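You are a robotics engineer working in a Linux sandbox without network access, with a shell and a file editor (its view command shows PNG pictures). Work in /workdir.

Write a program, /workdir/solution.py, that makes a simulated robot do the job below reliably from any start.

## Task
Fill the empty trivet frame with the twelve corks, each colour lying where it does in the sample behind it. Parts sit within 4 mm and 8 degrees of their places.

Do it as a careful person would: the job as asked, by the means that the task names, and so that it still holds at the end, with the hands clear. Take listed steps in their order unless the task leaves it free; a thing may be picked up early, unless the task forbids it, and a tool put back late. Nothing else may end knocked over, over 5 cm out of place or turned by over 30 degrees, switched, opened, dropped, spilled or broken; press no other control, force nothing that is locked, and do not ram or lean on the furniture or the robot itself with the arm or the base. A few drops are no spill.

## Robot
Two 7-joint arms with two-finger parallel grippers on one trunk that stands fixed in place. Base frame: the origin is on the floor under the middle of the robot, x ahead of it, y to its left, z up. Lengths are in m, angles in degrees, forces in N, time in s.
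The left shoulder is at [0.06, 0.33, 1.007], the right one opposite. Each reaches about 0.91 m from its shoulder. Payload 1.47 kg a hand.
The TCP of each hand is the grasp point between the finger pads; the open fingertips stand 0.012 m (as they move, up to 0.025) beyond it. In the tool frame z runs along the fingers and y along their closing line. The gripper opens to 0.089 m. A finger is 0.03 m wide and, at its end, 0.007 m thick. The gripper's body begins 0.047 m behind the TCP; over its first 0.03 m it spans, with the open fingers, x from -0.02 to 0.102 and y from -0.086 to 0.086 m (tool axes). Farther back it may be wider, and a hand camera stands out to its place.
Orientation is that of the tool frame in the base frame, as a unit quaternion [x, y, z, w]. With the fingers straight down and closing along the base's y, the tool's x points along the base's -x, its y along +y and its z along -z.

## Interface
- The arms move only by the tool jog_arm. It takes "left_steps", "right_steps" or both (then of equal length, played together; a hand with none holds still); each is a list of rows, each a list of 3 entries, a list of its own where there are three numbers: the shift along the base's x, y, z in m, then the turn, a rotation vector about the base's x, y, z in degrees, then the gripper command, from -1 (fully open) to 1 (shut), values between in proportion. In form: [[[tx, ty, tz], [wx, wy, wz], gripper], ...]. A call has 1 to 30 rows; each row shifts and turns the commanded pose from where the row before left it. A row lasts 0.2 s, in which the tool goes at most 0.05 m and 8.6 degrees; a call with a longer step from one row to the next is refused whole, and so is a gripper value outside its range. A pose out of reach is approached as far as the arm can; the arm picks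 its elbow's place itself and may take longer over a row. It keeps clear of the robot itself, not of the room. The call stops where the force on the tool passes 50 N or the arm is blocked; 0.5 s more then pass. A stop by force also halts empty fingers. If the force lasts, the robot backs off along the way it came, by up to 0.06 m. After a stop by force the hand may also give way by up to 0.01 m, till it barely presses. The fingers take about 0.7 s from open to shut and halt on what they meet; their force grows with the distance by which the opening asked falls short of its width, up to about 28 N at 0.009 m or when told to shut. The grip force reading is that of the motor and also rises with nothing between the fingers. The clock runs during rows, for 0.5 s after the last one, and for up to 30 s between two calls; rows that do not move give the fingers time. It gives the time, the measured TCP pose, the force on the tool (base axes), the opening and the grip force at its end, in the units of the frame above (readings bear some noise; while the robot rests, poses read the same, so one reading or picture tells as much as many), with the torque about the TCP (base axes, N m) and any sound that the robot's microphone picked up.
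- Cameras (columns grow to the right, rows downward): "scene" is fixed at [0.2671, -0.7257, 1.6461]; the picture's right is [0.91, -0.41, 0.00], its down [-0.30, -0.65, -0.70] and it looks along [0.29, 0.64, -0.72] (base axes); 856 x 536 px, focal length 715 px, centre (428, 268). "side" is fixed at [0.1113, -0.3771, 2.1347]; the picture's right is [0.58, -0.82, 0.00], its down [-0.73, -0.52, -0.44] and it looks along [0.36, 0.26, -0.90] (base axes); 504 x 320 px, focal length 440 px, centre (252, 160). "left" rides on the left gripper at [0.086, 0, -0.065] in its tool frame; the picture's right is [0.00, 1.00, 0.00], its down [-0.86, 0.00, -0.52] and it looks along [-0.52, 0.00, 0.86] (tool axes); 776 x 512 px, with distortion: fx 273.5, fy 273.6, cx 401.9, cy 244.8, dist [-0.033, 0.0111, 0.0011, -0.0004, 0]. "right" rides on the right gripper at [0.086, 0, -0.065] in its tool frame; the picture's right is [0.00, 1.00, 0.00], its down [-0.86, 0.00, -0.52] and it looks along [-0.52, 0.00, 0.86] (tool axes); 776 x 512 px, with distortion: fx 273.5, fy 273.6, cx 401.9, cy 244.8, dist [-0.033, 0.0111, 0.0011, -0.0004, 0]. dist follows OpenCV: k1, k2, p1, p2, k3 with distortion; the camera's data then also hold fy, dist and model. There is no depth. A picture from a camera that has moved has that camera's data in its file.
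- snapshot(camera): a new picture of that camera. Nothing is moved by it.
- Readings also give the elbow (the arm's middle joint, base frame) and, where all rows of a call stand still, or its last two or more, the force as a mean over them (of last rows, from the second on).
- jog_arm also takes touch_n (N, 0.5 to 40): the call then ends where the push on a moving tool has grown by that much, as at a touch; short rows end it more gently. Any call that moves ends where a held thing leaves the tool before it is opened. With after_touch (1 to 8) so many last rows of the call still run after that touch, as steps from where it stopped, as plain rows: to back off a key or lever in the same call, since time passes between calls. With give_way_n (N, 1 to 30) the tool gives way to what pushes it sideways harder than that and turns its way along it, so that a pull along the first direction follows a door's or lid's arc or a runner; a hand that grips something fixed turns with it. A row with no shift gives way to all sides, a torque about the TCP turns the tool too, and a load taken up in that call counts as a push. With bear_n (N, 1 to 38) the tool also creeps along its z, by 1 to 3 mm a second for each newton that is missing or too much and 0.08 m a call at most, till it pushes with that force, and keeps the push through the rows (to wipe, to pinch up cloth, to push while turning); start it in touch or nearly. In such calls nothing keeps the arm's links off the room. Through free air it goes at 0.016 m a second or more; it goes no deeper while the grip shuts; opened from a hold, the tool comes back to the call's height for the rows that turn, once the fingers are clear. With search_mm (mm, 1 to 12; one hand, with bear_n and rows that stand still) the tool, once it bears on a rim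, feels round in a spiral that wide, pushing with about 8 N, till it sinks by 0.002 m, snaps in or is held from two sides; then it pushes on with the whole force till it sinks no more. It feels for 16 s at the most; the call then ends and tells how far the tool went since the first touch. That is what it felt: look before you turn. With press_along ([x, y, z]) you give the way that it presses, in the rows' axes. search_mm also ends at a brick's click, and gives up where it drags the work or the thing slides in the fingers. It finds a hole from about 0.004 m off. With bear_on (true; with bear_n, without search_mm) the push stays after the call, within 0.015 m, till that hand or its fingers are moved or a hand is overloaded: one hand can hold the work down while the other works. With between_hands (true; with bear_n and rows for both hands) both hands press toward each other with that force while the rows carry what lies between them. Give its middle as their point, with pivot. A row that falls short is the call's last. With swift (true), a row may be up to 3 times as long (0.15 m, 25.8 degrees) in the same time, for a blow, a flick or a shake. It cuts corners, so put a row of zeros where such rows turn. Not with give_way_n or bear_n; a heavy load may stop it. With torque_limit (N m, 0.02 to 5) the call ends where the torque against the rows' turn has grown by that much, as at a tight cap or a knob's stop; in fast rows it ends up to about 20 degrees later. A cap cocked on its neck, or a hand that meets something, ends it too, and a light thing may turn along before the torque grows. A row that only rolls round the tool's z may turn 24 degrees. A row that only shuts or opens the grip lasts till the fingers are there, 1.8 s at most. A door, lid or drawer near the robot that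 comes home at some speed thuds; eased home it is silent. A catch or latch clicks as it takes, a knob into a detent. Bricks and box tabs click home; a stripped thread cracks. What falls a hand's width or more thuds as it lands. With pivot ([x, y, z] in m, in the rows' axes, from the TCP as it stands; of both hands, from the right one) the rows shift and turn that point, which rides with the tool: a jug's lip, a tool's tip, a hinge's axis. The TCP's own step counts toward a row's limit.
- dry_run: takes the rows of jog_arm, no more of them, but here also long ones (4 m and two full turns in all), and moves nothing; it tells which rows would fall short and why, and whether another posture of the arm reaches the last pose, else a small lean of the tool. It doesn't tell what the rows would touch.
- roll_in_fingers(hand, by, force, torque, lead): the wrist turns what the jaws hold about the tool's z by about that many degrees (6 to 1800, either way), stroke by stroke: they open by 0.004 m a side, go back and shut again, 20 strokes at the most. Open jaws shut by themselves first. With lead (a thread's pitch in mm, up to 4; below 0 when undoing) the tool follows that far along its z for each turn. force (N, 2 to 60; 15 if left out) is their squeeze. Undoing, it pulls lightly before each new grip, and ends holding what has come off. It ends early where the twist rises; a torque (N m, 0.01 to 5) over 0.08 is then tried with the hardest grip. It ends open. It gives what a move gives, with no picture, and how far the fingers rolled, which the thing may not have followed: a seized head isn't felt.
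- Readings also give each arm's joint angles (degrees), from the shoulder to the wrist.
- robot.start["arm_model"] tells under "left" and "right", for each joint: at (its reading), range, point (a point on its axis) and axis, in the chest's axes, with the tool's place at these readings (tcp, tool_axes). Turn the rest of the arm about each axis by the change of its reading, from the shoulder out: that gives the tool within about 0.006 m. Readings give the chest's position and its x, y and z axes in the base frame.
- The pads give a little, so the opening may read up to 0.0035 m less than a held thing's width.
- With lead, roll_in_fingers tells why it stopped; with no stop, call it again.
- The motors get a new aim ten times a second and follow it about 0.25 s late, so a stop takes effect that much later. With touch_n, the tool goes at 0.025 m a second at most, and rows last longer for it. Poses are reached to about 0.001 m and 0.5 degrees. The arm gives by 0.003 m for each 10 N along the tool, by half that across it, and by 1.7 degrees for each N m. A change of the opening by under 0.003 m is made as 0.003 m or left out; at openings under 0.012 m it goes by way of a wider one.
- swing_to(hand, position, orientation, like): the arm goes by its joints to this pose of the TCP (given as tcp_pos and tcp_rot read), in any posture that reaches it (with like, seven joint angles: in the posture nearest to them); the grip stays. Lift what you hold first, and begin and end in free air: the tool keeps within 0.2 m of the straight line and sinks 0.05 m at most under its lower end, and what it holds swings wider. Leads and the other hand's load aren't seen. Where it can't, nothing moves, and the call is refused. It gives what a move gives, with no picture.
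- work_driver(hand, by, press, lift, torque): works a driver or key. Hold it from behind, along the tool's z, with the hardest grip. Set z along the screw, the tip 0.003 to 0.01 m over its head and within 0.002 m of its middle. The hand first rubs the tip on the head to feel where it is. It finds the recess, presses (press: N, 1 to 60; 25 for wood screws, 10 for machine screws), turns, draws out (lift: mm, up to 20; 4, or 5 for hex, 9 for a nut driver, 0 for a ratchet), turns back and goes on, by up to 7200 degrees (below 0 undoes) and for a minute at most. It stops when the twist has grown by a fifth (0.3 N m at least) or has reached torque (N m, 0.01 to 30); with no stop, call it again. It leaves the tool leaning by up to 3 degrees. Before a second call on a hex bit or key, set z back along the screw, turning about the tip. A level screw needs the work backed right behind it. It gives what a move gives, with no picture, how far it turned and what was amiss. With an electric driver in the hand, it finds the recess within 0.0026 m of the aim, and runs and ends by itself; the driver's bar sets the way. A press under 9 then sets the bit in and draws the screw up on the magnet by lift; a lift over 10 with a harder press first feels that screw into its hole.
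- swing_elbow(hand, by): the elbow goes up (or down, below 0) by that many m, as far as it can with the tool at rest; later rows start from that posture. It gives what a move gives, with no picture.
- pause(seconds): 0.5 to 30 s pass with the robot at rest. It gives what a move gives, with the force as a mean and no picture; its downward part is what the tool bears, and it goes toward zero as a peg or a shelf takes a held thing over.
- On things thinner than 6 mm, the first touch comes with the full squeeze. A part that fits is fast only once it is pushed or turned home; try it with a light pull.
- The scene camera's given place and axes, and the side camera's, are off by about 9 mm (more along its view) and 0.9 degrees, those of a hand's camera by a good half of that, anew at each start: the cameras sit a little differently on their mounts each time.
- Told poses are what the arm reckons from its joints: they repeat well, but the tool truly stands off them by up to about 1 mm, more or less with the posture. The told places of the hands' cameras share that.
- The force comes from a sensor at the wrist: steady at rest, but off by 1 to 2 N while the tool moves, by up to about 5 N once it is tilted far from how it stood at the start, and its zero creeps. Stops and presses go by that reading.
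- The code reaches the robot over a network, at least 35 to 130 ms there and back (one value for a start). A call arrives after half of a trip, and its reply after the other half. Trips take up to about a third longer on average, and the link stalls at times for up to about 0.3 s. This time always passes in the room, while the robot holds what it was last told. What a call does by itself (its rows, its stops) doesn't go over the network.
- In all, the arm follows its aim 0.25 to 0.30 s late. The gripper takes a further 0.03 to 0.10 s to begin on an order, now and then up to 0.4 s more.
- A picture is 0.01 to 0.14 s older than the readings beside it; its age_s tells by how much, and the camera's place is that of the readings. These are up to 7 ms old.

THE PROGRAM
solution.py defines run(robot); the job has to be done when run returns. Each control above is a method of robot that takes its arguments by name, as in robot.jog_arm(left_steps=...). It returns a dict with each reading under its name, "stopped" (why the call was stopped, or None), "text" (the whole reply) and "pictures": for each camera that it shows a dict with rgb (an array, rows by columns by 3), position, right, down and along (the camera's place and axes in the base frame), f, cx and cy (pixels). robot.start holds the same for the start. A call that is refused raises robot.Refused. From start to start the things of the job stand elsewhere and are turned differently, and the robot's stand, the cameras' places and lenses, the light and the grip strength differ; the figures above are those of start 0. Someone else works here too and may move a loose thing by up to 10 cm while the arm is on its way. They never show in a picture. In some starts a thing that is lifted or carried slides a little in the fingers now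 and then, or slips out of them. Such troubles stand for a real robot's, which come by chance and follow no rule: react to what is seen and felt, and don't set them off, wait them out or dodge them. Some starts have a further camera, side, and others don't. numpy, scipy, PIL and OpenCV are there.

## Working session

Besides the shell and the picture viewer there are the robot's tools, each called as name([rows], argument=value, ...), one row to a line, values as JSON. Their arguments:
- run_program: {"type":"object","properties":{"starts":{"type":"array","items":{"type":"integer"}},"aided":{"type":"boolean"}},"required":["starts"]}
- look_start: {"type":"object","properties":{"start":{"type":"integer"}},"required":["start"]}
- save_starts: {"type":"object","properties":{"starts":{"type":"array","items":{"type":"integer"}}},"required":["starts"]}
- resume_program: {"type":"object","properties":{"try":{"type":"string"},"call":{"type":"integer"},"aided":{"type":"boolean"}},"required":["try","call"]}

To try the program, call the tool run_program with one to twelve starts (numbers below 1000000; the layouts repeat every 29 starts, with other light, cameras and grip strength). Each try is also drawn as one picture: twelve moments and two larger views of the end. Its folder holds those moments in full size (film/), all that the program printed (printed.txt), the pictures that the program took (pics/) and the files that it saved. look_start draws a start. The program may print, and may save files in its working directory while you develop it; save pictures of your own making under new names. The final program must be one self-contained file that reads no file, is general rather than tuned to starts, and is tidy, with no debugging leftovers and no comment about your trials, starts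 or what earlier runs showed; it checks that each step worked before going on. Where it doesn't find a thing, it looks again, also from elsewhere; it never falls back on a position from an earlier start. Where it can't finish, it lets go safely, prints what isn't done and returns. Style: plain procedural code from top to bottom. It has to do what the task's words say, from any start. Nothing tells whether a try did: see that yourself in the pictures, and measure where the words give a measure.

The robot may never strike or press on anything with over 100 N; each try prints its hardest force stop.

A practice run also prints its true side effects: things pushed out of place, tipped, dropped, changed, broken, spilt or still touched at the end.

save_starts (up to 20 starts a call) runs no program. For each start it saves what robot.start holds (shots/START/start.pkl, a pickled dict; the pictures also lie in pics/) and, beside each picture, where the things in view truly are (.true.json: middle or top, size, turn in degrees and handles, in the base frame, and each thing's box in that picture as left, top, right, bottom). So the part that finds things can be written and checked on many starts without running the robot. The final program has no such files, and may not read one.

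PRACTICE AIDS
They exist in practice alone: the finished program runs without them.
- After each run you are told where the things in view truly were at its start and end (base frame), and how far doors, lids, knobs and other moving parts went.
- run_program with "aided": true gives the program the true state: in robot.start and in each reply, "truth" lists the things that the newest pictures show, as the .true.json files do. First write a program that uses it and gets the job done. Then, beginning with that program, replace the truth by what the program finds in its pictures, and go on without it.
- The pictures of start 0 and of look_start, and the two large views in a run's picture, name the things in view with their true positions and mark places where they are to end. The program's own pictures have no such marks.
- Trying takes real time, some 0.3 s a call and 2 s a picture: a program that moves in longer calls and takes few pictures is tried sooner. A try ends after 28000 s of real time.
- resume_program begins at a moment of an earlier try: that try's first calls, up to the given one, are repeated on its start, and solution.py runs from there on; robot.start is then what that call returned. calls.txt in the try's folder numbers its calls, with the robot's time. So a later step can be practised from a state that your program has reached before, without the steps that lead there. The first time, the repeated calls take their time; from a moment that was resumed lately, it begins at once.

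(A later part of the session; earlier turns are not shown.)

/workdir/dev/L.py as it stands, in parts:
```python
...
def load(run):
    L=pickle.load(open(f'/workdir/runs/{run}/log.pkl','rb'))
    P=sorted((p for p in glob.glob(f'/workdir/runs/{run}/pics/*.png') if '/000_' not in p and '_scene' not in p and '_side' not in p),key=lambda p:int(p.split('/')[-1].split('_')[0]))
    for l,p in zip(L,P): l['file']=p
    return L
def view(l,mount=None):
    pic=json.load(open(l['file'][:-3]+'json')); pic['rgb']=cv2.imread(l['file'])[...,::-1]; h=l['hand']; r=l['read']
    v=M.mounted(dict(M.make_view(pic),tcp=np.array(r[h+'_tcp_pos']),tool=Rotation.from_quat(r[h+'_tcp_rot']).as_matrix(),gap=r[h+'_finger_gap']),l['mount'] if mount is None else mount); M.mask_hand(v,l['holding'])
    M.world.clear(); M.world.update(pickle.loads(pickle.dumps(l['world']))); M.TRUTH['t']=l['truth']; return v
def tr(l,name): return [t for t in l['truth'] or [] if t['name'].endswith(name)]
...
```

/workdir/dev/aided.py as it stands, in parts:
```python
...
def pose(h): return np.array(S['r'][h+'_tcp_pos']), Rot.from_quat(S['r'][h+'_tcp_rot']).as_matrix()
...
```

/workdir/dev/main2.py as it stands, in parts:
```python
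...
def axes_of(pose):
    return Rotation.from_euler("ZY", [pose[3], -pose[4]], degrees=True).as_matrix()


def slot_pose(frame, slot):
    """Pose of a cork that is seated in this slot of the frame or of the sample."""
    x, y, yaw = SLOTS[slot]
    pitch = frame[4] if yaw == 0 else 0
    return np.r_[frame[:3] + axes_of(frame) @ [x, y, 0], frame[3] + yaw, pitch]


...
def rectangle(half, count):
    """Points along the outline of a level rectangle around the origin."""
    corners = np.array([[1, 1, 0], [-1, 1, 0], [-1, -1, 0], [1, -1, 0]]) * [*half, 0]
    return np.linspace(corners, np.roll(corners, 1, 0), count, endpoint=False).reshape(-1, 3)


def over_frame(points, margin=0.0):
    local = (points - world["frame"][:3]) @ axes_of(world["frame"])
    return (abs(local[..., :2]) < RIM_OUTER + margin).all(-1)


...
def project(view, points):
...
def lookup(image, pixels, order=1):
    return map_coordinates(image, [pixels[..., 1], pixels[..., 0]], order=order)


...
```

View /workdir/start0/pics/000_scene.png

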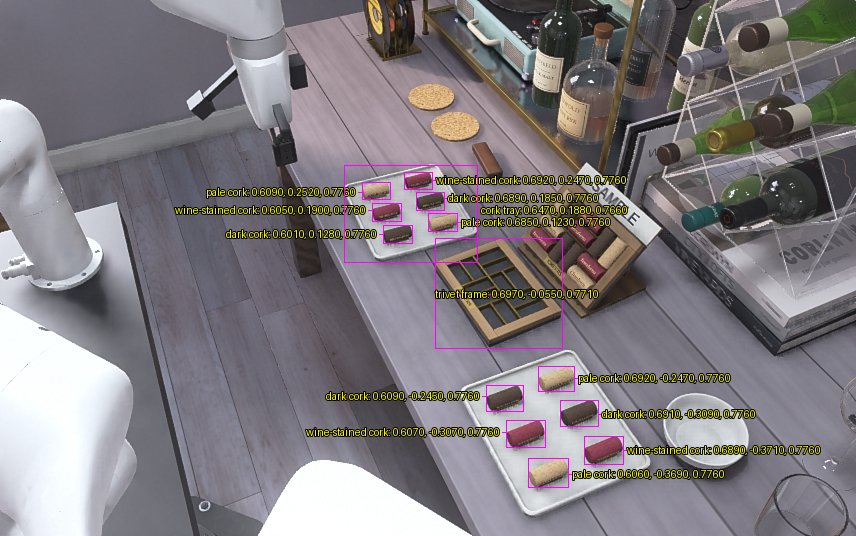

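```bash
cd /workdir && grep -n -A28 "inject axial 4 -2.6" runs/014_start8/log.txt | cut -c1-210; echo; grep -n -A26 "inject axial 1 -2.9" runs/014_start10/log.txt | cut -c1-210
```

```text
241: 247.5 NOTE inject axial 4 -2.6
242- 251.4    jog left [0.682 0.082 0.87 ] err [ 0.6 -0.3 -0.6] gap 0.048 F [-0.6, 0.3, 0.2] J [26 44 -5 70  3 64 20]  
243- 251.4 look 38
244- 251.4 frame [0.7402 0.0304 0.7824 0.0567 0.    ] [1. 1. 1. 1.] true [0.74, 0.03, 0.771, 0.0, 0]
245- 253.3    jog left [0.727 0.08  0.846] err [ 0.4 -0.3 -0.1] gap 0.048 F [-0.8, 0.5, 0.3] J [23 59 -5 47  4 72 19]  
246- 253.3 look 39
247- 253.3 frame [0.7402 0.0303 0.7822 0.0794 0.    ] [1.   0.29 0.71 1.  ] true [0.74, 0.03, 0.771, 0.0, 0]
248- 254.9    jog left [0.727 0.08  0.823] err [0.4 1.  0.7] gap 0.048 F [-0.5, 0.7, 0.4] J [23 60 -5 50  4 69 20]  
249- 257.5    jog left [0.727 0.08  0.81 ] err [-0.1  0.1  4.5] gap 0.048 F [-0.4, 0.6, 0.5] J [23 60 -5 50  4 68 19] stopped in row 10 (left hand): TOUCH; the commanded pose now lies on the row's line, as far 
250- 257.5 LOWERED 4 to 7.8 planned 3.4 lean/tilt [2. 0.] held [-0.3529 -2.6419 23.3897] axial -0.1
251- 258.5    gap 0.054 0.0539 0.1 
252- 259.6    jog left [0.727 0.08  0.836] err [ 0.4 -0.2  0. ] gap 0.0539 F [-0.7, 0.1, 0.6] J [23 60 -5 48  4 71 19]  
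253- 260.8    jog left [0.728 0.082 0.84 ] err [-0.1  0.3  0.7] gap 0.0 F [-0.6, 0.2, 0.5] J [22 59 -5 49  4 70 19]  
254- 263.5    jog left [0.728 0.082 0.813] err [0.  0.6 9.4] gap 0.0 F [-0.5, 0.4, 0.5] J [23 60 -5 49  4 69 19] stopped in row 11 (left hand): TOUCH; the commanded pose now lies on the row's line, as far along
255- 264.5    jog left [0.728 0.082 0.84 ] err [ 0.4 -0.2 -0.5] gap 0.0 F [-0.5, 0.2, 0.2] J [23 60 -5 47  4 71 19]  
256- 264.5 PROBE 4 4.4
257- 266.2    jog left [0.727 0.121 0.84 ] err [-0.8 -0.   0.5] gap 0.0 F [-0.7, 0.4, 0.4] J [20 56 -4 53  4 70 16]  
258- 268.2    jog left [0.727 0.121 0.821] err [ 0.1 -0.  -0.3] gap 0.0 F [-0.7, 0.3, 0.4] J [20 57 -4 54  4 68 16]  
259- 270.2    jog left [0.727 0.109 0.821] err [-0.3 -0.3 -0.3] gap 0.0 F [-0.8, 0.2, 0.3] J [20 60 -4 50  4 70 16]  
260- 271.3    jog left [0.727 0.111 0.84 ] err [ 0.6  0.4 -0.2] gap 0.0 F [-0.6, 0.3, -0.1] J [20 58 -4 50  4 72 17]  
261- 272.9    jog left [0.728 0.082 0.84 ] err [ 0.  -0.2  0.2] gap 0.0 F [-0.6, 0.2, 0.6] J [22 60 -4 47  3 72 19]  
262- 275.9    jog left [0.728 0.082 0.813] err [ 0.2 -0.   9.5] gap 0.0 F [-0.8, 0.1, 1.0] J [22 61 -4 48  3 69 19] stopped in row 12 (left hand): TOUCH; the commanded pose now lies on the row's line, as far al
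263- 276.8    jog left [0.728 0.082 0.84 ] err [ 0.  -0.1  0.1] gap 0.0 F [-0.3, 0.2, 0.2] J [23 59 -4 48  3 71 19]  
264- 276.8 PROBE 4 4.5
265- 278.7    jog left [0.73  0.043 0.84 ] err [ 0.  -0.1 -0.6] gap 0.0 F [-0.6, 0.2, 0.6] J [25 64 -4 40  3 72 23]  
266- 280.7    jog left [0.73  0.043 0.821] err [-0.5 -0.1  0.4] gap 0.0 F [-0.6, 0.5, 0.6] J [26 63 -4 44  2 68 23]  
267- 282.6    jog left [0.73  0.056 0.821] err [-0.1 -1.5  0.4] gap 0.0 F [-1.0, -2.1, 1.3] J [25 62 -4 47  3 68 22]  
268- 283.8    jog left [0.73  0.052 0.84 ] err [ 0.3  1.5 -0.2] gap 0.0 F [-0.5, 0.0, 0.5] J [25 61 -5 45  2 70 22]  
269- 285.4    jog left [0.728 0.082 0.84 ] err [ 0.1 -0.1  0.3] gap 0.0 F [-0.5, 0.2, 0.4] J [22 60 -4 48  3 71 19]  

129: 139.2 NOTE inject axial 1 -2.9
130- 142.6    jog right [0.497 0.02  0.87 ] err [-0.7  0.4  0.3] gap 0.048 F [0.1, 0.1, -0.4] J [ 23  24  18 103  -9  54  35]  
131- 142.6 look 19
132- 142.6 frame [0.5515 0.0287 0.7822 9.0206 0.    ] [0.   1.   0.94 0.94] true [0.551, 0.029, 0.771, 9.0, 0]
133- 144.8    jog right [0.565 0.028 0.846] err [-0.2 -0.2 -0.6] gap 0.048 F [0.4, 0.1, -0.6] J [ 22  37  18  87 -13  58  34]  
134- 144.8 look 20
135- 144.8 frame [0.5516 0.0288 0.7821 9.0925 0.    ] [1.   0.4  0.81 0.79] true [0.551, 0.029, 0.771, 9.0, 0]
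136- 146.5    jog right [0.565 0.028 0.823] err [ 0.3 -0.2  0.5] gap 0.048 F [0.2, 0.2, -0.3] J [ 22  39  17  88 -13  55  34]  
137- 149.3    jog right [0.565 0.028 0.806] err [-0.2  1.3  7.3] gap 0.048 F [0.2, 1.2, -0.4] J [ 22  40  17  88 -13  54  34] stopped in row 11 (right hand): TOUCH; the commanded pose now lies on the row's line
138- 149.3 LOWERED 1 to 7.7 planned 0.3 lean/tilt [0. 0.] held [-0.2726 -2.9059 23.5843] axial -1.3
139- 150.3    gap 0.054 0.0543 0.1 
140- 151.5    jog right [0.565 0.028 0.836] err [-0.2 -0.1 -0.2] gap 0.054 F [0.1, 0.1, -0.6] J [ 22  38  17  88 -13  57  34]  
141- 152.8    jog right [0.564 0.031 0.839] err [-0.  -0.1  0.8] gap 0.0 F [0.3, 0.1, -0.7] J [ 22  38  17  87 -12  57  34]  
142- 155.7    jog right [0.564 0.031 0.812] err [ 0.3 -0.3  9.8] gap 0.0 F [0.4, 0.3, 0.3] J [ 22  39  17  88 -13  55  34] stopped in row 12 (right hand): TOUCH; the commanded pose now lies on the row's line, a
143- 156.7    jog right [0.564 0.031 0.839] err [-0.4  0.6 -0.4] gap 0.0 F [0.4, 0.2, -0.4] J [ 22  38  17  87 -12  57  33]  
144- 156.7 PROBE 1 4.8
145- 158.5    jog right [0.558 0.069 0.839] err [ 0.  -0.5 -0.4] gap 0.0 F [0.2, -0.2, -0.6] J [ 26  42  17  80 -13  60  37]  
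146- 160.5    jog right [0.558 0.069 0.82 ] err [ 0.4 -0.3 -0.1] gap 0.0 F [-0.1, -0.2, -0.4] J [ 27  43  16  81 -13  58  37]  
147- 162.6    jog right [0.56  0.057 0.82 ] err [-0.3  0.2  0.1] gap 0.0 F [0.1, 0.2, -0.6] J [ 25  42  17  84 -13  56  36]  
148- 163.8    jog right [0.559 0.059 0.839] err [-0.6  0.5  0. ] gap 0.0 F [-0.1, 0.2, -0.6] J [ 26  40  17  83 -13  58  36]  
149- 165.4    jog right [0.564 0.031 0.839] err [0.4 0.3 0.2] gap 0.0 F [0.1, 0.2, -0.1] J [ 23  38  17  87 -12  58  34]  
150- 168.4    jog right [0.564 0.031 0.812] err [0.6 0.3 9.6] gap 0.0 F [0.3, 0.1, 0.5] J [ 23  39  16  87 -12  55  34] stopped in row 12 (right hand): TOUCH; the commanded pose now lies on the row's line, as f
151- 169.5    jog right [0.564 0.031 0.839] err [-0.2 -0.6 -0.3] gap 0.0 F [0.3, 0.2, -0.2] J [ 23  37  17  88 -12  56  34]  
152- 169.5 PROBE 1 4.6
153- 171.3    jog right [ 0.57  -0.008  0.839] err [ 0.4 -0.3  0.2] gap 0.0 F [0.0, 0.4, -0.3] J [ 19  34  16  92 -11  55  30]  
154- 173.3    jog right [ 0.57  -0.008  0.82 ] err [-0.2  0.3  0.1] gap 0.0 F [0.2, 0.6, -0.2] J [ 20  36  16  93 -12  53  31]  
155- 175.4    jog right [0.568 0.005 0.82 ] err [ 0.1 -0.9  0.2] gap 0.0 F [-0.1, -1.3, 0.3] J [ 20  36  16  92 -12  52  32]  
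```

```bash
cd /workdir && grep -h -E "sample|pattern" runs/013*/log.txt runs/014*/log.txt | cut -c1-130 | grep -v pattern; grep -n -B1 -E "sample " runs/014_start2/log.txt | cut -c1-100
```

```text
  44.8 sample [ 0.8951 -0.0114  0.8363  0.     52.    ] 0.58 true None
  47.4 sample [ 0.8951 -0.0104  0.8363  0.     52.    ] 0.36 true None
  50.2 sample [ 0.8941 -0.0104  0.8363  0.     52.    ] 0.47 true None
  43.2 sample [ 0.7935  0.0559  0.8359 -7.     52.    ] 0.56 true None
  45.7 sample [ 0.7935  0.0559  0.8359 -7.     52.    ] 0.4 true None
  48.5 sample [ 0.7945  0.0569  0.8359 -7.     52.    ] 0.4 true None
  40.9 sample [ 0.8096 -0.0202  0.8354  3.     52.    ] 0.47 true None
  44.0 sample [ 0.8096 -0.0182  0.8354  4.     52.    ] 0.3 true None
  40.8 sample [ 0.7897 -0.124   0.835  -7.     52.    ] 0.52 true None
  43.4 sample [ 0.7907 -0.123   0.835  -6.     52.    ] 0.47 true None
  39.3 sample [ 0.7475 -0.0363  0.8356  5.     52.    ] 0.52 true None
  41.8 sample [ 0.7475 -0.0363  0.8356  5.     52.    ] 0.5 true None
  40.3 sample [ 0.7805  0.0692  0.8366 -4.     52.    ] 0.56 true None
  43.0 sample [ 0.7815  0.0692  0.8366 -4.     52.    ] 0.52 true None
  40.7 sample [ 0.7746 -0.0963  0.8361 -3.     52.    ] 0.55 true None
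  43.4 sample [ 0.7756 -0.0953  0.8361 -4.     52.    ] 0.52 true None
  40.4 sample [ 0.7387 -0.0248  0.8357 12.     52.    ] 0.42 true None
  43.5 sample [ 0.7377 -0.0238  0.8357 12.     52.    ] 0.53 true None
  40.1 sample [ 0.7923 -0.1379  0.8357  2.     52.    ] 0.54 true [0.81, -0.138, 0.831, 2.0, 0]
  42.3 sample [ 0.7923 -0.1369  0.8357  2.     52.    ] 0.45 true [0.81, -0.138, 0.831, 2.0, 0]
  39.6 sample [ 0.7071  0.0318  0.8356 -1.     52.    ] 0.54 true [0.726, 0.028, 0.831, -1.0, 0]
  42.3 sample [ 0.7081  0.0318  0.8356 -1.     52.    ] 0.42 true [0.726, 0.028, 0.831, -1.0, 0]
  46.8 sample [ 0.8374  0.0394  0.8362 11.     52.    ] 0.5 true [0.855, 0.039, 0.831, 11.0, 0]
  49.5 sample [ 0.8374  0.0394  0.8362 11.     52.    ] 0.25 true [0.855, 0.039, 0.831, 11.0, 0]
  52.4 sample [ 0.8374  0.0414  0.8362 11.     52.    ] 0.27 true [0.855, 0.039, 0.831, 11.0, 0]
  55.1 sample [ 0.8374  0.0394  0.8362 12.     52.    ] 0.23 true [0.855, 0.039, 0.831, 11.0, 0]
  55.1 SETBACK the sample could not be read
  67.4 sample [ 0.836   0.0389  0.8362 11.     52.    ] 0.51 true [0.855, 0.039, 0.831, 11.0, 0]
  69.9 sample [ 0.836   0.0389  0.8362 11.     52.    ] 0.36 true [0.855, 0.039, 0.831, 11.0, 0]
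  72.7 sample [ 0.836   0.0379  0.8362 11.     52.    ] 0.41 true [0.855, 0.039, 0.831, 11.0, 0]
  75.7 sample [ 0.835   0.0379  0.8362 11.     52.    ] 0.39 true [0.855, 0.039, 0.831, 11.0, 0]
  41.1 sample [  0.8909  -0.0008   0.8358 -14.      52.    ] 0.58 true [0.91, -0.007, 0.831, -14.0, 0]
  43.2 sample [  0.8909  -0.0008   0.8358 -15.      52.    ] 0.51 true [0.91, -0.007, 0.831, -14.0, 0]
  46.0 sample [  0.8929   0.0002   0.8358 -14.      52.    ] 0.5 true [0.91, -0.007, 0.831, -14.0, 0]
  48.6 sample [  0.8909  -0.0008   0.8358 -14.      52.    ] 0.5 true [0.91, -0.007, 0.831, -14.0, 0]
  48.6 SETBACK the sample could not be read
  60.5 sample [  0.8923  -0.0004   0.8358 -14.      52.    ] 0.57 true [0.91, -0.007, 0.831, -14.0, 0]
  62.5 sample [  0.8923  -0.0004   0.8358 -14.      52.    ] 0.54 true [0.91, -0.007, 0.831, -14.0, 0]
28-  46.8 look 7
29:  46.8 sample [ 0.8374  0.0394  0.8362 11.     52.    ] 0.5 true [0.855, 0.039, 0.831, 11.0, 0]
--
32-  49.5 look 8
33:  49.5 sample [ 0.8374  0.0394  0.8362 11.     52.    ] 0.25 true [0.855, 0.039, 0.831, 11.0, 0]
--
36-  52.4 look 9
37:  52.4 sample [ 0.8374  0.0414  0.8362 11.     52.    ] 0.27 true [0.855, 0.039, 0.831, 11.0, 0]
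--
40-  55.1 look 10
41:  55.1 sample [ 0.8374  0.0394  0.8362 12.     52.    ] 0.23 true [0.855, 0.039, 0.831, 11.0, 0]
42:  55.1 SETBACK the sample could not be read
--
49-  67.4 look 12
50:  67.4 sample [ 0.836   0.0389  0.8362 11.     52.    ] 0.51 true [0.855, 0.039, 0.831, 11.0, 0]
--
53-  69.9 look 13
54:  69.9 sample [ 0.836   0.0389  0.8362 11.     52.    ] 0.36 true [0.855, 0.039, 0.831, 11.0, 0]
--
57-  72.7 look 14
58:  72.7 sample [ 0.836   0.0379  0.8362 11.     52.    ] 0.41 true [0.855, 0.039, 0.831, 11.0, 0]
--
61-  75.7 look 15
62:  75.7 sample [ 0.835   0.0379  0.8362 11.     52.    ] 0.39 true [0.855, 0.039, 0.831, 11.0, 0]
```

```bash
cd /workdir && grep -h pattern runs/014_start2/log.txt runs/014_start8/log.txt | cut -c1-330; python dev/L.py 3 0.66 014_start2:7,8,9 014_start8:7,8,9
```

```text
  46.8 pattern ['wine', 'wine', 'dark', 'pale', 'pale', 'wine', 'dark', 'pale', 'wine', 'pale', 'dark', 'dark'] ['0.20/1.20/-5.6', '0.19/1.20/-5.6', '0.12/0.65/-0.2', '0.06/0.33/3.6', '0.10/0.38/3.0', '0.20/1.15/-5.2', '0.13/0.66/-0.4', '0.05/0.25/4.4', '0.20/1.18/-5.4', '0.09/0.41/2.7', '0.13/0.65/-0.3', '0.12/0.66/-0.4']
  49.5 pattern ['wine', 'wine', 'dark', '', 'pale', 'wine', 'dark', 'pale', 'wine', 'pale', 'dark', 'dark'] ['0.20/1.17/-5.2', '0.20/1.17/-5.2', '0.12/0.66/-0.2', '-0.01/0.82/-1.3', '0.04/-0.06/7.5', '0.19/1.18/-5.3', '0.13/0.65/-0.2', '0.07/0.24/4.5', '0.18/1.26/-6.3', '0.09/0.28/4.1', '0.13/0.66/-0.2', '0.13/0.66/-0.2']
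  52.4 pattern ['wine', 'wine', 'dark', '', 'pale', 'wine', 'dark', 'pale', 'wine', 'pale', 'dark', 'dark'] ['0.20/1.17/-5.2', '0.19/1.18/-5.3', '0.13/0.66/-0.2', '-0.01/1.29/-5.9', '0.08/0.26/4.2', '0.19/1.09/-4.5', '0.11/0.68/-0.7', '0.11/0.38/2.9', '0.19/1.18/-5.5', '0.10/0.37/3.2', '0.13/0.66/-0.3', '0.13/0.66/-0.3']
  67.4 pattern ['wine', 'wine', 'dark', 'pale', 'pale', 'wine', 'dark', 'pale', 'wine', 'pale', 'dark', 'dark'] ['0.20/1.18/-5.5', '0.20/1.18/-5.5', '0.12/0.63/-0.2', '0.08/0.33/3.5', '0.10/0.35/3.2', '0.20/1.17/-5.4', '0.12/0.64/-0.3', '0.09/0.34/3.4', '0.21/1.13/-5.1', '0.13/0.39/2.8', '0.13/0.63/-0.3', '0.12/0.64/-0.3']
  69.9 pattern ['wine', 'wine', 'dark', '', 'pale', 'wine', 'dark', '', 'wine', 'pale', 'dark', 'dark'] ['0.19/1.18/-5.3', '0.19/1.18/-5.3', '0.13/0.64/-0.2', '0.03/0.09/6.1', '0.05/0.28/4.1', '0.20/1.13/-4.9', '0.13/0.63/-0.1', '0.03/0.01/6.8', '0.20/1.17/-5.3', '0.06/0.31/3.8', '0.13/0.64/-0.1', '0.13/0.65/-0.2']
  72.7 pattern ['wine', 'wine', 'dark', 'pale', 'pale', 'wine', 'dark', 'pale', 'wine', 'pale', 'pale', 'pale'] ['0.20/1.15/-5.0', '0.21/1.16/-5.1', '0.12/0.62/-0.1', '0.07/0.18/5.1', '0.08/0.25/4.4', '0.20/1.17/-5.3', '0.12/0.64/-0.2', '0.05/0.04/6.5', '0.21/1.15/-5.1', '0.09/0.29/3.9', '0.12/0.62/0.0', '0.12/0.61/0.1']
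  75.7 pattern ['wine', 'wine', 'dark', 'pale', 'pale', 'wine', 'dark', 'pale', 'wine', 'pale', 'dark', 'dark'] ['0.21/1.17/-5.4', '0.20/1.19/-5.6', '0.11/0.63/-0.2', '0.08/0.33/3.5', '0.11/0.35/3.2', '0.21/1.14/-5.2', '0.12/0.62/-0.2', '0.09/0.35/3.4', '0.21/1.15/-5.3', '0.15/0.45/2.0', '0.12/0.64/-0.4', '0.12/0.61/-0.0']
  41.1 pattern ['wine', 'wine', 'dark', '', 'pale', 'wine', 'dark', 'pale', 'wine', 'pale', 'dark', 'dark'] ['0.20/1.19/-5.4', '0.20/1.19/-5.4', '0.12/0.66/-0.3', '0.02/-0.35/10.5', '0.07/0.27/4.2', '0.20/1.18/-5.4', '0.12/0.66/-0.4', '0.10/0.37/3.1', '0.20/1.18/-5.5', '0.08/0.32/3.7', '0.12/0.66/-0.4', '0.12/0.66/-0.4']
  43.2 pattern ['wine', 'wine', 'dark', 'pale', 'pale', 'wine', 'dark', 'pale', 'wine', 'pale', 'dark', 'dark'] ['0.20/1.18/-5.4', '0.20/1.19/-5.6', '0.12/0.66/-0.4', '0.04/0.24/4.5', '0.08/0.36/3.2', '0.20/1.16/-5.3', '0.10/0.70/-1.1', '0.11/0.38/2.9', '0.19/1.25/-6.4', '0.12/0.39/2.7', '0.12/0.66/-0.4', '0.12/0.67/-0.4']
  46.0 pattern ['wine', 'wine', 'dark', '', 'pale', 'wine', 'dark', 'pale', 'wine', 'pale', 'dark', 'dark'] ['0.19/1.21/-5.6', '0.20/1.18/-5.4', '0.12/0.66/-0.3', '0.01/-0.88/15.7', '0.08/0.22/4.6', '0.19/1.15/-5.1', '0.10/0.69/-0.8', '0.10/0.35/3.3', '0.19/1.25/-6.3', '0.09/0.28/4.0', '0.12/0.66/-0.3', '0.12/0.66/-0.3']
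  48.6 pattern ['wine', 'wine', 'dark', '', 'pale', 'wine', 'dark', 'pale', 'wine', 'pale', 'dark', 'dark'] ['0.20/1.17/-5.3', '0.19/1.19/-5.5', '0.12/0.65/-0.3', '0.03/-0.26/9.5', '0.07/0.27/4.2', '0.20/1.16/-5.2', '0.12/0.67/-0.4', '0.08/0.35/3.3', '0.20/1.17/-5.3', '0.08/0.33/3.6', '0.12/0.65/-0.3', '0.12/0.66/-0.3']
  60.5 pattern ['wine', 'wine', 'dark', 'pale', 'pale', 'wine', 'dark', 'pale', 'wine', 'pale', 'dark', 'dark'] ['0.20/1.18/-5.5', '0.20/1.18/-5.5', '0.12/0.64/-0.3', '0.07/0.40/2.8', '0.09/0.41/2.6', '0.20/1.17/-5.5', '0.12/0.68/-0.7', '0.07/0.37/3.1', '0.20/1.16/-5.4', '0.11/0.41/2.6', '0.12/0.66/-0.5', '0.12/0.66/-0.5']
  62.5 pattern ['wine', 'wine', 'dark', 'pale', 'pale', 'wine', 'dark', 'pale', 'wine', 'pale', 'dark', 'dark'] ['0.20/1.18/-5.5', '0.20/1.18/-5.5', '0.13/0.66/-0.6', '0.05/0.38/3.0', '0.08/0.38/2.9', '0.20/1.16/-5.4', '0.12/0.68/-0.7', '0.06/0.35/3.3', '0.20/1.17/-5.5', '0.09/0.39/2.8', '0.12/0.67/-0.6', '0.13/0.66/-0.5']
```

View /workdir/dev/a.png

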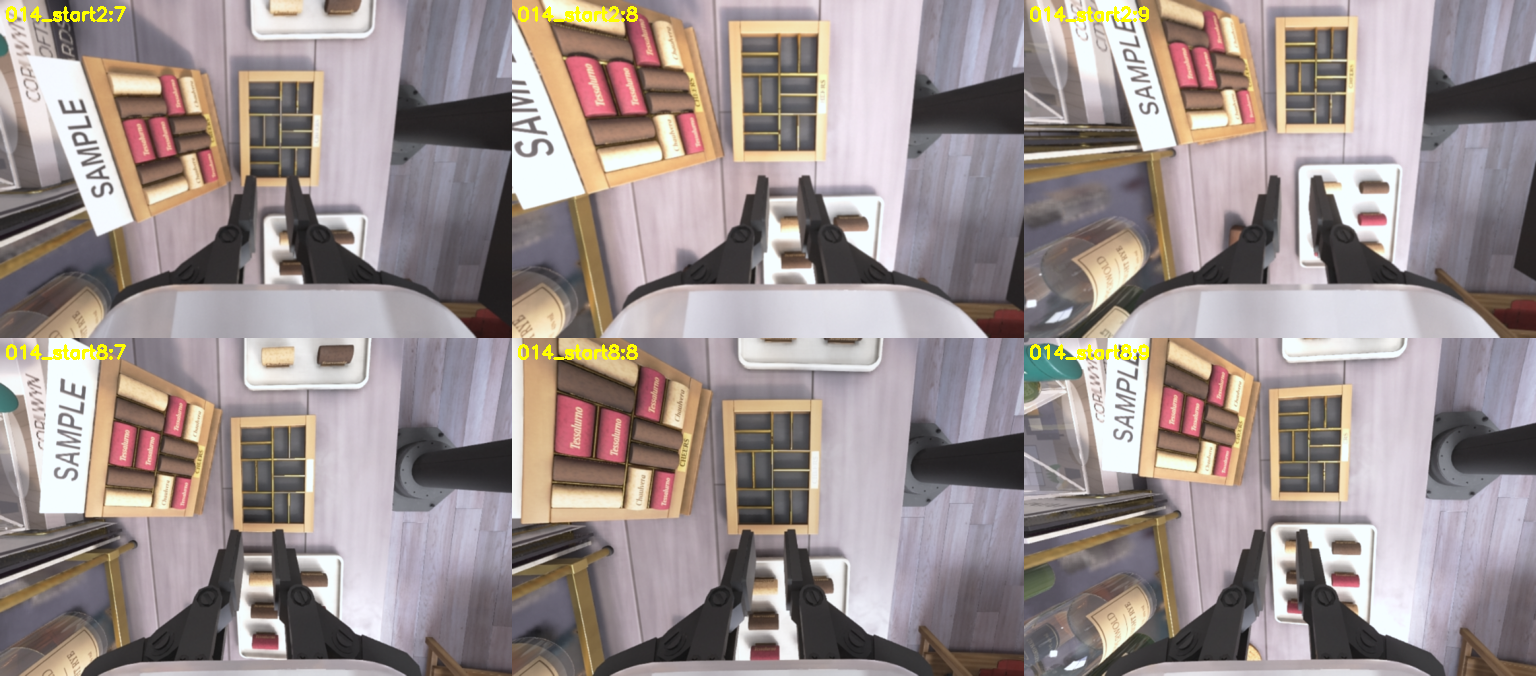

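```bash
cd /workdir && cat dev/c4.py; ls dev; ls shots | wc -l; ls shots | tr '\n' ' '
```

```text
import sys; sys.path.insert(0,'dev')
from L import *
rows=[]
for run in sum((sorted(glob.glob('runs/'+a+'*')) for a in sys.argv[1:]),[]):
    for i,l in enumerate(load(run[5:])):
        if not l['mount'].any() or 'frame' not in l['world']: continue
        v=view(l)
        for t in tr(l,' cork'):
            p=np.r_[t['centre'],t['yaw']+90,0]; d=np.linalg.norm(p[:3]-v['eye'])
            if p[2]>0.79 or d>0.33: continue
            M.cork_colour(v,p)
            if M.STAT[-1] is None: continue
            w,h,s=map(float,M.STAT[-1].split('/')); rows.append((run[5:],i,t['name'][:4],bool(M.over_frame(p[:3])),d,w,h,s+6*(h-.58)))
pickle.dump(rows,open('dev/col.pkl','wb'))
for c in ('pale','dark','wine'):
  for inf in (0,1):
    for near in (0,1):
        a=np.array([r[5:] for r in rows if r[2]==c and r[3]==inf and (r[4]<0.15)==near])
        if len(a): print(c,'frame' if inf else 'tray ','near' if near else 'far ',len(a),*[np.percentile(x,[0,2,50,98,100]).round(2) for x in a.T])
for k in (4,6,8,10,14,20):
    P,D=[np.array([r[7]-k*r[6] for r in rows if r[2]==c and r[5]>.04]) for c in ('pale','dark')]
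    print(k,np.percentile(P,[0,.5,2]),np.percentile(D,[98,99.5,100]),(P.mean()-D.mean())/(P.std()+D.std()))
L.py
a.png
aided.py
b.png
base.py
build.py
c1.py
c2.py
c3.py
c4.py
cal.pkl
cal7.pkl
cal7.py
col.pkl
data.py
geo1.py
geo2.py
inject.py
ld.py
m.py
m0.png
m1.png
m2.png
main.py
main1.py
main2.py
mm.py
mont.py
reach.py
s.py
sh.py
show.py
stats.py
sum1.py
sum2.py
t1.py
t2.py
t3.py
t4.py
t5.py
t6.py
vis.py
z.png
20
0 1 10 11 12 13 14 15 16 17 18 19 2 3 4 5 6 7 8 9 
```

```bash
cd /workdir && cat > dev/c5.py <<'E'
import sys; sys.path.insert(0,'dev')
from L import *
PAT='wine wine dark pale pale wine dark pale wine pale dark dark'.split()
def raw(view,pose):
    axis, _, top = M.axes_of(pose).T
    facing = top + (view["eye"] - pose[:3]) / np.linalg.norm(view["eye"] - pose[:3])
    aside = np.cross(axis, facing) / np.linalg.norm(np.cross(axis, facing))
    along, around = np.meshgrid(np.linspace(-0.016, 0.016, 9), np.linspace(-0.5, 0.5, 5))
    out = np.cos(around)[..., None] * np.cross(aside, axis) + np.sin(around)[..., None] * aside
    pixels = M.project(view, pose[:3] + along[..., None] * axis + M.RADIUS * out)
    free = M.lookup(view["free"], pixels) > 0.99
    if free.mean() < 0.4: return None
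    return np.median([M.lookup(view["rgb"][..., k], pixels[free]) for k in range(3)], axis=1)
rows=[]
for run in sum((sorted(glob.glob('runs/'+a+'*')) for a in sys.argv[1:]),[]):
    L=load(run[5:]); S=L[-1]['world'].get('sample')
    for i,l in enumerate(L):
        if not l['mount'].any() or 'frame' not in l['world'] or 'file' not in l: continue
        v=view(l)
        if S is not None and abs(v['gap']-0.02)<0.004:
            for k in range(12):
                c=raw(v,M.slot_pose(S,k))
                if c is not None: rows.append((run[5:],i,PAT[k],'sample',0.3,*c))
        for t in tr(l,' cork'):
            p=np.r_[t['centre'],t['yaw']+90,0]; d=np.linalg.norm(p[:3]-v['eye'])
            if p[2]>0.79 or d>0.33: continue
            c=raw(v,p)
            if c is not None: rows.append((run[5:],i,t['name'][:4],'frame' if M.over_frame(p[:3]) else 'tray',d,*c))
pickle.dump(rows,open('dev/col.pkl','wb')); print(len(rows))
E
python dev/c5.py 012 013 014 && cat > dev/c6.py <<'E'
import pickle,numpy as np,matplotlib; matplotlib.use('Agg'); import matplotlib.pyplot as P
R=pickle.load(open('dev/col.pkl','rb'))
f,ax=P.subplots(2,3,figsize=(16,9))
for j,w in enumerate(('sample','tray','frame')):
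  for c,k in (('pale','y'),('dark','k'),('wine','r')):
    a=np.array([r[5:] for r in R if r[2]==c and r[3]==w]); s=a.sum(1); wm=(a[:,0]-a[:,2])/(s+30); rd=(a[:,0]-a[:,1])/(s+30)
    ax[0,j].plot(rd/np.maximum(wm,.01),np.log(s/330+.01),k+'.',ms=3); ax[1,j].plot(wm,s,k+'.',ms=3)
  ax[0,j].set_xlim(0,1.5); ax[0,j].plot([.45,.72],[-1.65,1.05]); ax[0,j].set_title(w); ax[0,j].grid(); ax[1,j].grid()
P.tight_layout(); P.savefig('dev/a.png',dpi=85)
E
python dev/c6.py
```

```text
4739Traceback (most recent call last):
  File "/workdir/dev/c6.py", line 1, in <module>
    import pickle,numpy as np,matplotlib; matplotlib.use('Agg'); import matplotlib.pyplot as P
    ^^^^^^^^^^^^^^^^^^^^^^^^^^^^^^^^^^^^
ModuleNotFoundError: No module named 'matplotlib'
```

View /workdir/dev/a.png

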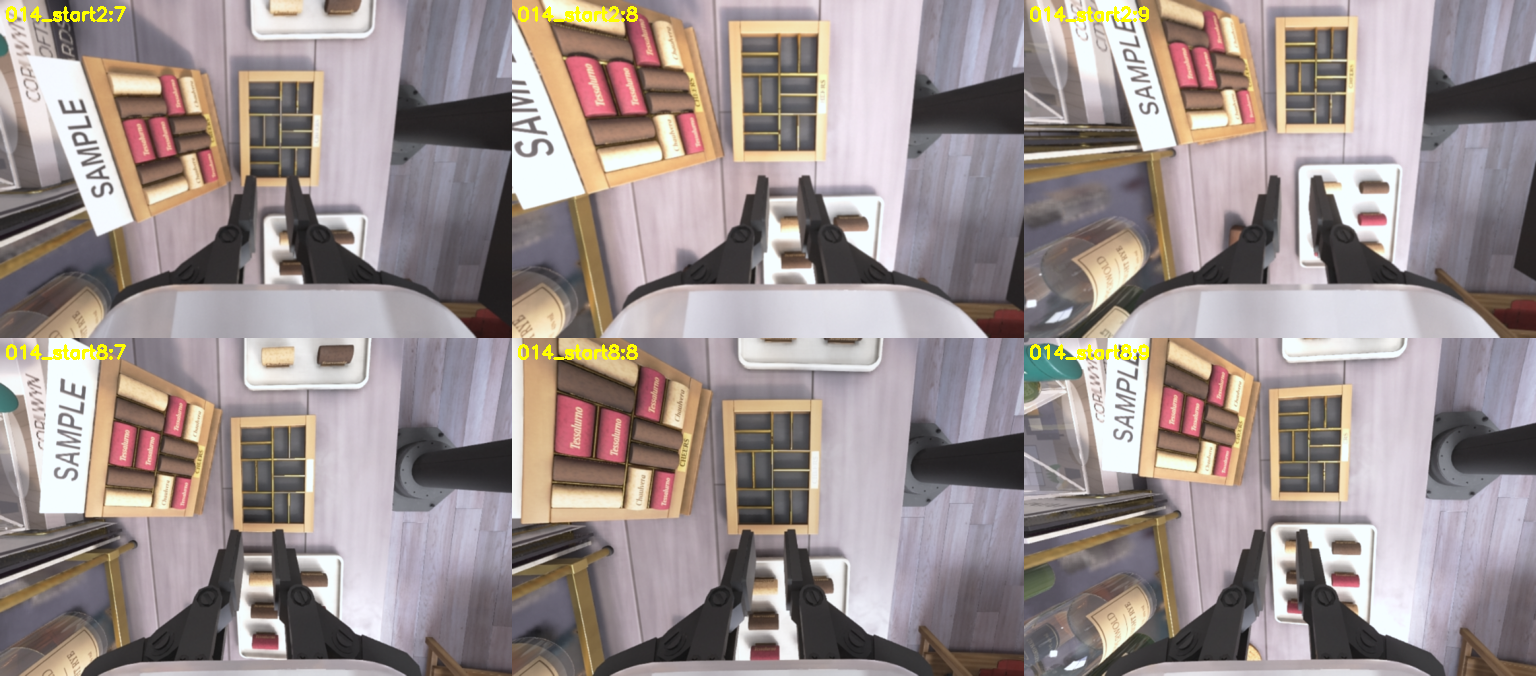

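```bash
cd /workdir && cat > dev/c6.py <<'E'
import pickle,numpy as np,cv2
R=pickle.load(open('dev/col.pkl','rb'))
W,H=500,400
def panel(data,xr,yr,title,line=None):
    im=np.full((H,W,3),255,'uint8'); f=lambda x,y:(int((x-xr[0])/(xr[1]-xr[0])*W),int(H-(y-yr[0])/(yr[1]-yr[0])*H))
    for x in np.linspace(*xr,11): cv2.line(im,f(x,yr[0]),f(x,yr[1]),(220,)*3); cv2.putText(im,'%.2f'%x,(f(x,0)[0],H-4),0,.35,0)
    for y in np.linspace(*yr,11): cv2.line(im,f(xr[0],y),f(xr[1],y),(220,)*3); cv2.putText(im,'%.2f'%y,(0,f(0,y)[1]),0,.35,0)
    for x,y,c in data:
        for a,b in zip(x,y): cv2.circle(im,f(a,b),1,c,-1)
    if line: cv2.line(im,f(*line[0]),f(*line[1]),(255,0,0))
    cv2.putText(im,title,(200,20),0,.6,0); return im
A,B=[],[]
for j,w in enumerate(('sample','tray','frame')):
  d1,d2=[],[]
  for c,k in (('pale',(0,170,220)),('dark',(0,0,0)),('wine',(0,0,255))):
    a=np.array([r[5:] for r in R if r[2]==c and r[3]==w]); s=a.sum(1); wm=(a[:,0]-a[:,2])/(s+30); rd=(a[:,0]-a[:,1])/(s+30)
    d1.append((rd/np.maximum(wm,.01),np.log(s/330+.01),k)); d2.append((wm,s,k))
  A.append(panel(d1,(0.2,1.4),(-1.5,1),w,((.45,-1.65),(.72,1.05)))); B.append(panel(d2,(-0.05,0.35),(0,800),w))
cv2.imwrite('dev/a.png',np.vstack([np.hstack(A),np.hstack(B)]))
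E
python dev/c6.py
```

```text
(no output)
```

View /workdir/dev/a.png

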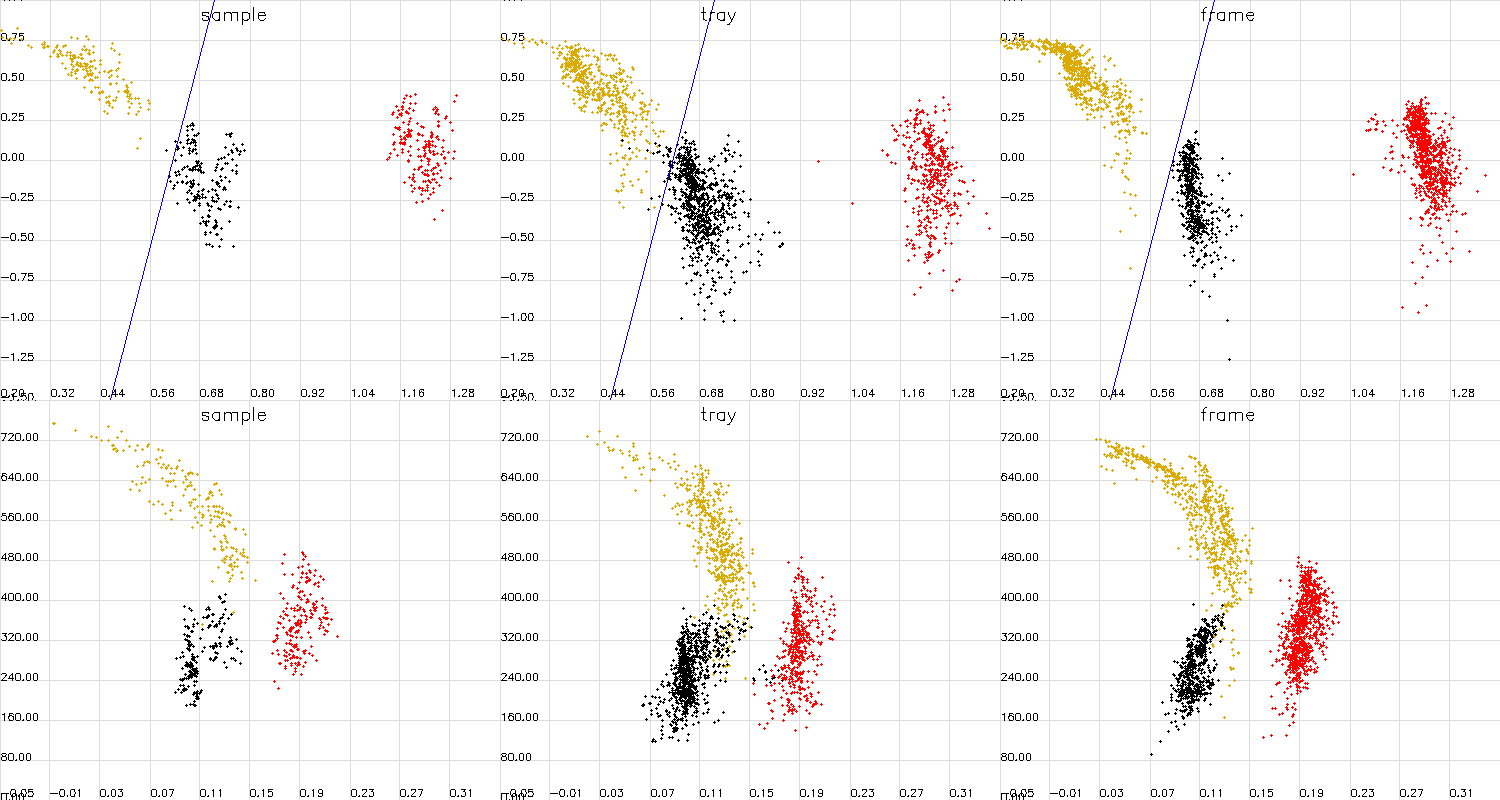

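```bash
cd /workdir && python - <<'E'
import re
s=open('dev/c5.py').read()
s=s.replace("    return np.median([M.lookup(view[\"rgb\"][..., k], pixels[free]) for k in range(3)], axis=1)",
"""    c=np.median([M.lookup(view["rgb"][..., k], pixels[free]) for k in range(3)], axis=1)
    ring=M.project(view,pose[:3]+M.rectangle([0.032,0.019],6)@M.axes_of(pose).T); ok=M.lookup(view["free"],ring)>0.99
    r=np.median([M.lookup(view["rgb"][..., k], ring[ok]) for k in range(3)], axis=1) if ok.any() else c*np.nan
    g=view['rgb'][::4,::4].reshape(-1,3); gg=g[(g[:,2]>50)&(abs(g[:,0]-g[:,2])<.25*g[:,0])&(g.max(1)<245)]
    body=np.median(view['rgb'][470:505,300:500].reshape(-1,3),0)
    return np.r_[c,r,np.median(gg[:,1]/np.sqrt(gg[:,0]*gg[:,2])),np.median(gg.sum(1)),body,view['gap']]""")
open('dev/c5.py','w').write(s)
E
python dev/c5.py 007 012 013 014 && python - <<'E'
import pickle,numpy as np
np.set_printoptions(precision=2,suppress=True,linewidth=200)
R=pickle.load(open('/workdir/dev/col.pkl','rb'))
def feats(a):
    s=a[:,:3].sum(1); wm=(a[:,0]-a[:,2])/(s+30); rd=(a[:,0]-a[:,1])/(s+30); hue=rd/np.maximum(wm,.01)
    rs=a[:,3:6].sum(1)
    return dict(hue=hue,log=np.log(s/330),ring=np.log(rs/330),rg=np.log(a[:,4]/np.sqrt(a[:,3]*a[:,5])),rb=np.log(a[:,3]/a[:,5]),g=np.log(a[:,6]),med=np.log(a[:,7]/330),wm=wm)
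T=[r for r in R if r[3]=='tray' and r[2]!='wine' and not np.isnan(r[8])]
a=np.array([r[5:] for r in T]); y=np.array([r[2]=='pale' for r in T]); F=feats(a)
m=F['log']-10*(F['hue']-.59)
for r,mm,k in sorted(zip(T,m,range(len(T))),key=lambda z:z[1]*(1 if z[0][2]=='pale' else -1))[:28]: print(r[:3],round(r[4],2),round(mm,2),a[k,:6].round(),a[k,6:8],a[k,8:])
rel=F['log']-F['ring']
print('rel',np.percentile(rel[y],[0,.5,2,50]),np.percentile(rel[~y],[50,98,99.5,100]))
for k in (1,2,3,5): z=rel-k*(F['hue']-.6); print(k,np.percentile(z[y],[0,.5,2,50]),np.percentile(z[~y],[50,98,99.5,100]))
E
```

```text
Traceback (most recent call last):
  File "/workdir/dev/c5.py", line 21, in <module>
    L=load(run[5:]); S=L[-1]['world'].get('sample')
                       ~~~~~^^^^^^^^^
KeyError: 'world'
```

```bash
cd /workdir && python dev/c5.py 012 013 014 && cat > dev/c7.py <<'E'
import pickle,numpy as np
np.set_printoptions(precision=2,suppress=True,linewidth=200)
R=pickle.load(open('/workdir/dev/col.pkl','rb'))
def feats(a):
    s=a[:,:3].sum(1); wm=(a[:,0]-a[:,2])/(s+30); rd=(a[:,0]-a[:,1])/(s+30); hue=rd/np.maximum(wm,.01)
    rs=a[:,3:6].sum(1)
    return dict(hue=hue,log=np.log(s/330),ring=np.log(rs/330),rg=np.log(a[:,4]/np.sqrt(a[:,3]*a[:,5])),rb=np.log(a[:,3]/a[:,5]),g=np.log(a[:,6]),med=np.log(a[:,7]/330),wm=wm)
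T=[r for r in R if r[3]=='tray' and r[2]!='wine' and not np.isnan(r[8])]
a=np.array([r[5:] for r in T]); y=np.array([r[2]=='pale' for r in T]); F=feats(a)
m=F['log']-10*(F['hue']-.59)
for r,mm,k in sorted(zip(T,m,range(len(T))),key=lambda z:z[1]*(1 if z[0][2]=='pale' else -1))[:28]: print(r[:3],round(r[4],2),round(mm,2),a[k,:6].round(),a[k,6:8],a[k,8:])
rel=F['log']-F['ring']
print('rel',np.percentile(rel[y],[0,.5,2,50]),np.percentile(rel[~y],[50,98,99.5,100]))
for k in (1,2,3,5): z=rel-k*(F['hue']-.6); print(k,np.percentile(z[y],[0,.5,2,50]),np.percentile(z[~y],[50,98,99.5,100]))
E
python dev/c7.py
```

```text
4739
('014_start2', 76, 'dark') 0.33 1.07 [151. 124.  96. 180. 162. 146.] [  0.96 453.87] [166.94 158.17 167.82   0.09]
('014_start2', 123, 'dark') 0.33 0.85 [145. 117.  90. 188. 171. 144.] [  0.96 465.76] [171.74 163.9  173.74   0.09]
('014_start2', 94, 'dark') 0.33 0.41 [142. 114.  91. 187. 168. 148.] [  0.96 470.11] [179.13 168.9  178.73   0.09]
('014_start2', 217, 'dark') 0.3 0.25 [151. 118.  93. 189. 169. 149.] [  0.95 510.69] [206.1  202.98 209.34   0.09]
('014_start2', 144, 'dark') 0.29 0.24 [141. 111.  87. 188. 171. 144.] [  0.95 500.9 ] [193.62 190.89 196.84   0.09]
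('014_start2', 167, 'dark') 0.29 0.15 [142. 111.  89. 177. 158. 143.] [  0.95 500.84] [194.5  192.   197.94   0.09]
('014_start2', 129, 'dark') 0.3 0.14 [148. 116.  94. 190. 173. 151.] [  0.95 502.61] [199.01 196.68 202.9    0.09]
('012_start14', 12, 'pale') 0.17 -0.11 [102.  79.  62. 160. 149. 133.] [  0.96 420.17] [113.58 106.3  115.96   0.07]
('014_start2', 205, 'dark') 0.3 0.1 [145. 112.  88. 186. 168. 145.] [  0.95 498.02] [198.67 195.81 201.83   0.09]
('014_start2', 213, 'dark') 0.16 0.02 [110.  84.  63. 178. 158. 146.] [  0.95 513.79] [179.92 164.25 164.53   0.07]
('014_start2', 147, 'dark') 0.17 -0.0 [101.  78.  60. 149. 127. 106.] [  0.94 403.54] [138.44 120.05 114.91   0.05]
('014_start2', 152, 'dark') 0.3 -0.01 [140. 109.  87. 179. 160. 143.] [  0.95 498.19] [192.52 190.38 196.26   0.09]
('014_start2', 99, 'dark') 0.3 -0.02 [147. 114.  91. 156. 140. 145.] [  0.95 491.73] [192.04 189.54 195.79   0.09]
('014_start2', 85, 'dark') 0.3 -0.06 [133. 104.  84. 147. 132. 134.] [  0.95 468.8 ] [178.11 175.87 181.45   0.09]
('014_start2', 172, 'dark') 0.32 -0.08 [143. 113.  93. 202. 164. 145.] [  0.96 467.15] [238.4  238.83 238.17   0.09]
('014_start2', 191, 'dark') 0.29 -0.09 [141. 109.  88. 183. 164. 142.] [  0.95 500.65] [193.22 190.83 196.56   0.09]
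('014_start2', 179, 'dark') 0.3 -0.11 [143. 111.  91. 179. 160. 145.] [  0.95 501.34] [194.96 192.38 198.34   0.09]
('014_start2', 118, 'dark') 0.3 -0.13 [139. 108.  87. 153. 138. 142.] [  0.96 491.66] [185.28 183.36 189.4    0.09]
('014_start2', 157, 'dark') 0.32 -0.13 [145. 114.  94. 206. 165. 143.] [  0.96 466.71] [222.01 219.14 221.41   0.09]
('014_start10', 23, 'pale') 0.27 0.14 [161. 127. 104. 252. 250. 251.] [  0.93 400.82] [140.47 125.07 126.92   0.05]
('014_start2', 184, 'dark') 0.32 -0.14 [141. 111.  92. 199. 165. 138.] [  0.96 463.62] [231.24 230.24 229.14   0.09]
('014_start2', 158, 'dark') 0.26 -0.18 [113.  84.  63. 163. 142. 124.] [  0.95 471.98] [184.75 181.74 189.59   0.09]
('014_start2', 174, 'dark') 0.26 -0.19 [117.  93.  76. 156. 145. 131.] [  0.94 438.36] [127.35 118.79 121.29   0.09]
('014_start10', 15, 'pale') 0.19 0.2 [148. 116.  92. 191. 181. 181.] [  0.95 456.33] [165.37 153.82 158.37   0.07]
('014_start2', 148, 'dark') 0.15 -0.2 [131. 102.  84. 233. 225. 215.] [  0.96 523.16] [185.58 176.17 187.56   0.07]
('014_start2', 222, 'dark') 0.32 -0.21 [133. 104.  86. 191. 157. 136.] [  0.96 457.8 ] [208.27 205.71 207.86   0.09]
('014_start2', 111, 'dark') 0.22 -0.21 [130. 103.  86. 206. 197. 176.] [  0.96 412.63] [40.22 37.15 37.13  0.05]
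('012_start6', 19, 'pale') 0.25 0.23 [165. 127. 100. 209. 178. 170.] [  0.93 419.41] [160.58 148.31 151.84   0.07]
rel [-0.65 -0.56 -0.47 -0.14] [-0.88 -0.23 -0.06 -0.02]
1 [-0.65 -0.53 -0.4   0.05] [-0.96 -0.25 -0.14 -0.11]
2 [-0.64 -0.5  -0.33  0.22] [-1.04 -0.29 -0.19 -0.06]
3 [-0.63 -0.47 -0.29  0.39] [-1.11 -0.34 -0.24  0.04]
5 [-0.62 -0.41 -0.22  0.71] [-1.26 -0.39 -0.22  0.25]
```

```bash
cd /workdir && python dev/L.py 2 1 014_start2:76,213 012_start14:12 014_start10:15; grep -B3 -A1 "dark cork is not" runs/014_start2/log.txt | grep -E "cork\?|look" | cut -c1-200 | head -20
```

```text
 252.2 look 35
1144.7 look 148
1144.7   cork? pale 0.13/0.62/-0.0 [ 0.5995 -0.1608  0.7731  0.8402  0.    ] 1.0 [0.14 1.   1.   0.93] true [0.6, -0.159, 0.776, 1.0, 90]
1245.0 look 163
1245.0   cork? dark 0.12/0.69/-1.2 [0.5793 0.3309 0.776  6.6232 0.    ] 1.0 [0.71 0.79 0.14 0.71] true [0.579, 0.328, 0.776, -2.0, 90]
1309.1 look 175
1309.1   cork? dark 0.10/0.63/-0.6 [0.579  0.3309 0.7763 7.3361 0.    ] 1.0 [0.79 0.71 0.07 0.71] true [0.579, 0.328, 0.776, -2.0, 90]
1371.9 look 187
1371.9   cork? dark 0.11/0.70/-1.1 [0.5791 0.331  0.7764 8.5446 0.    ] 1.0 [0.86 0.71 0.29 0.71] true [0.579, 0.328, 0.776, -2.0, 90]
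1573.0 look 213
```

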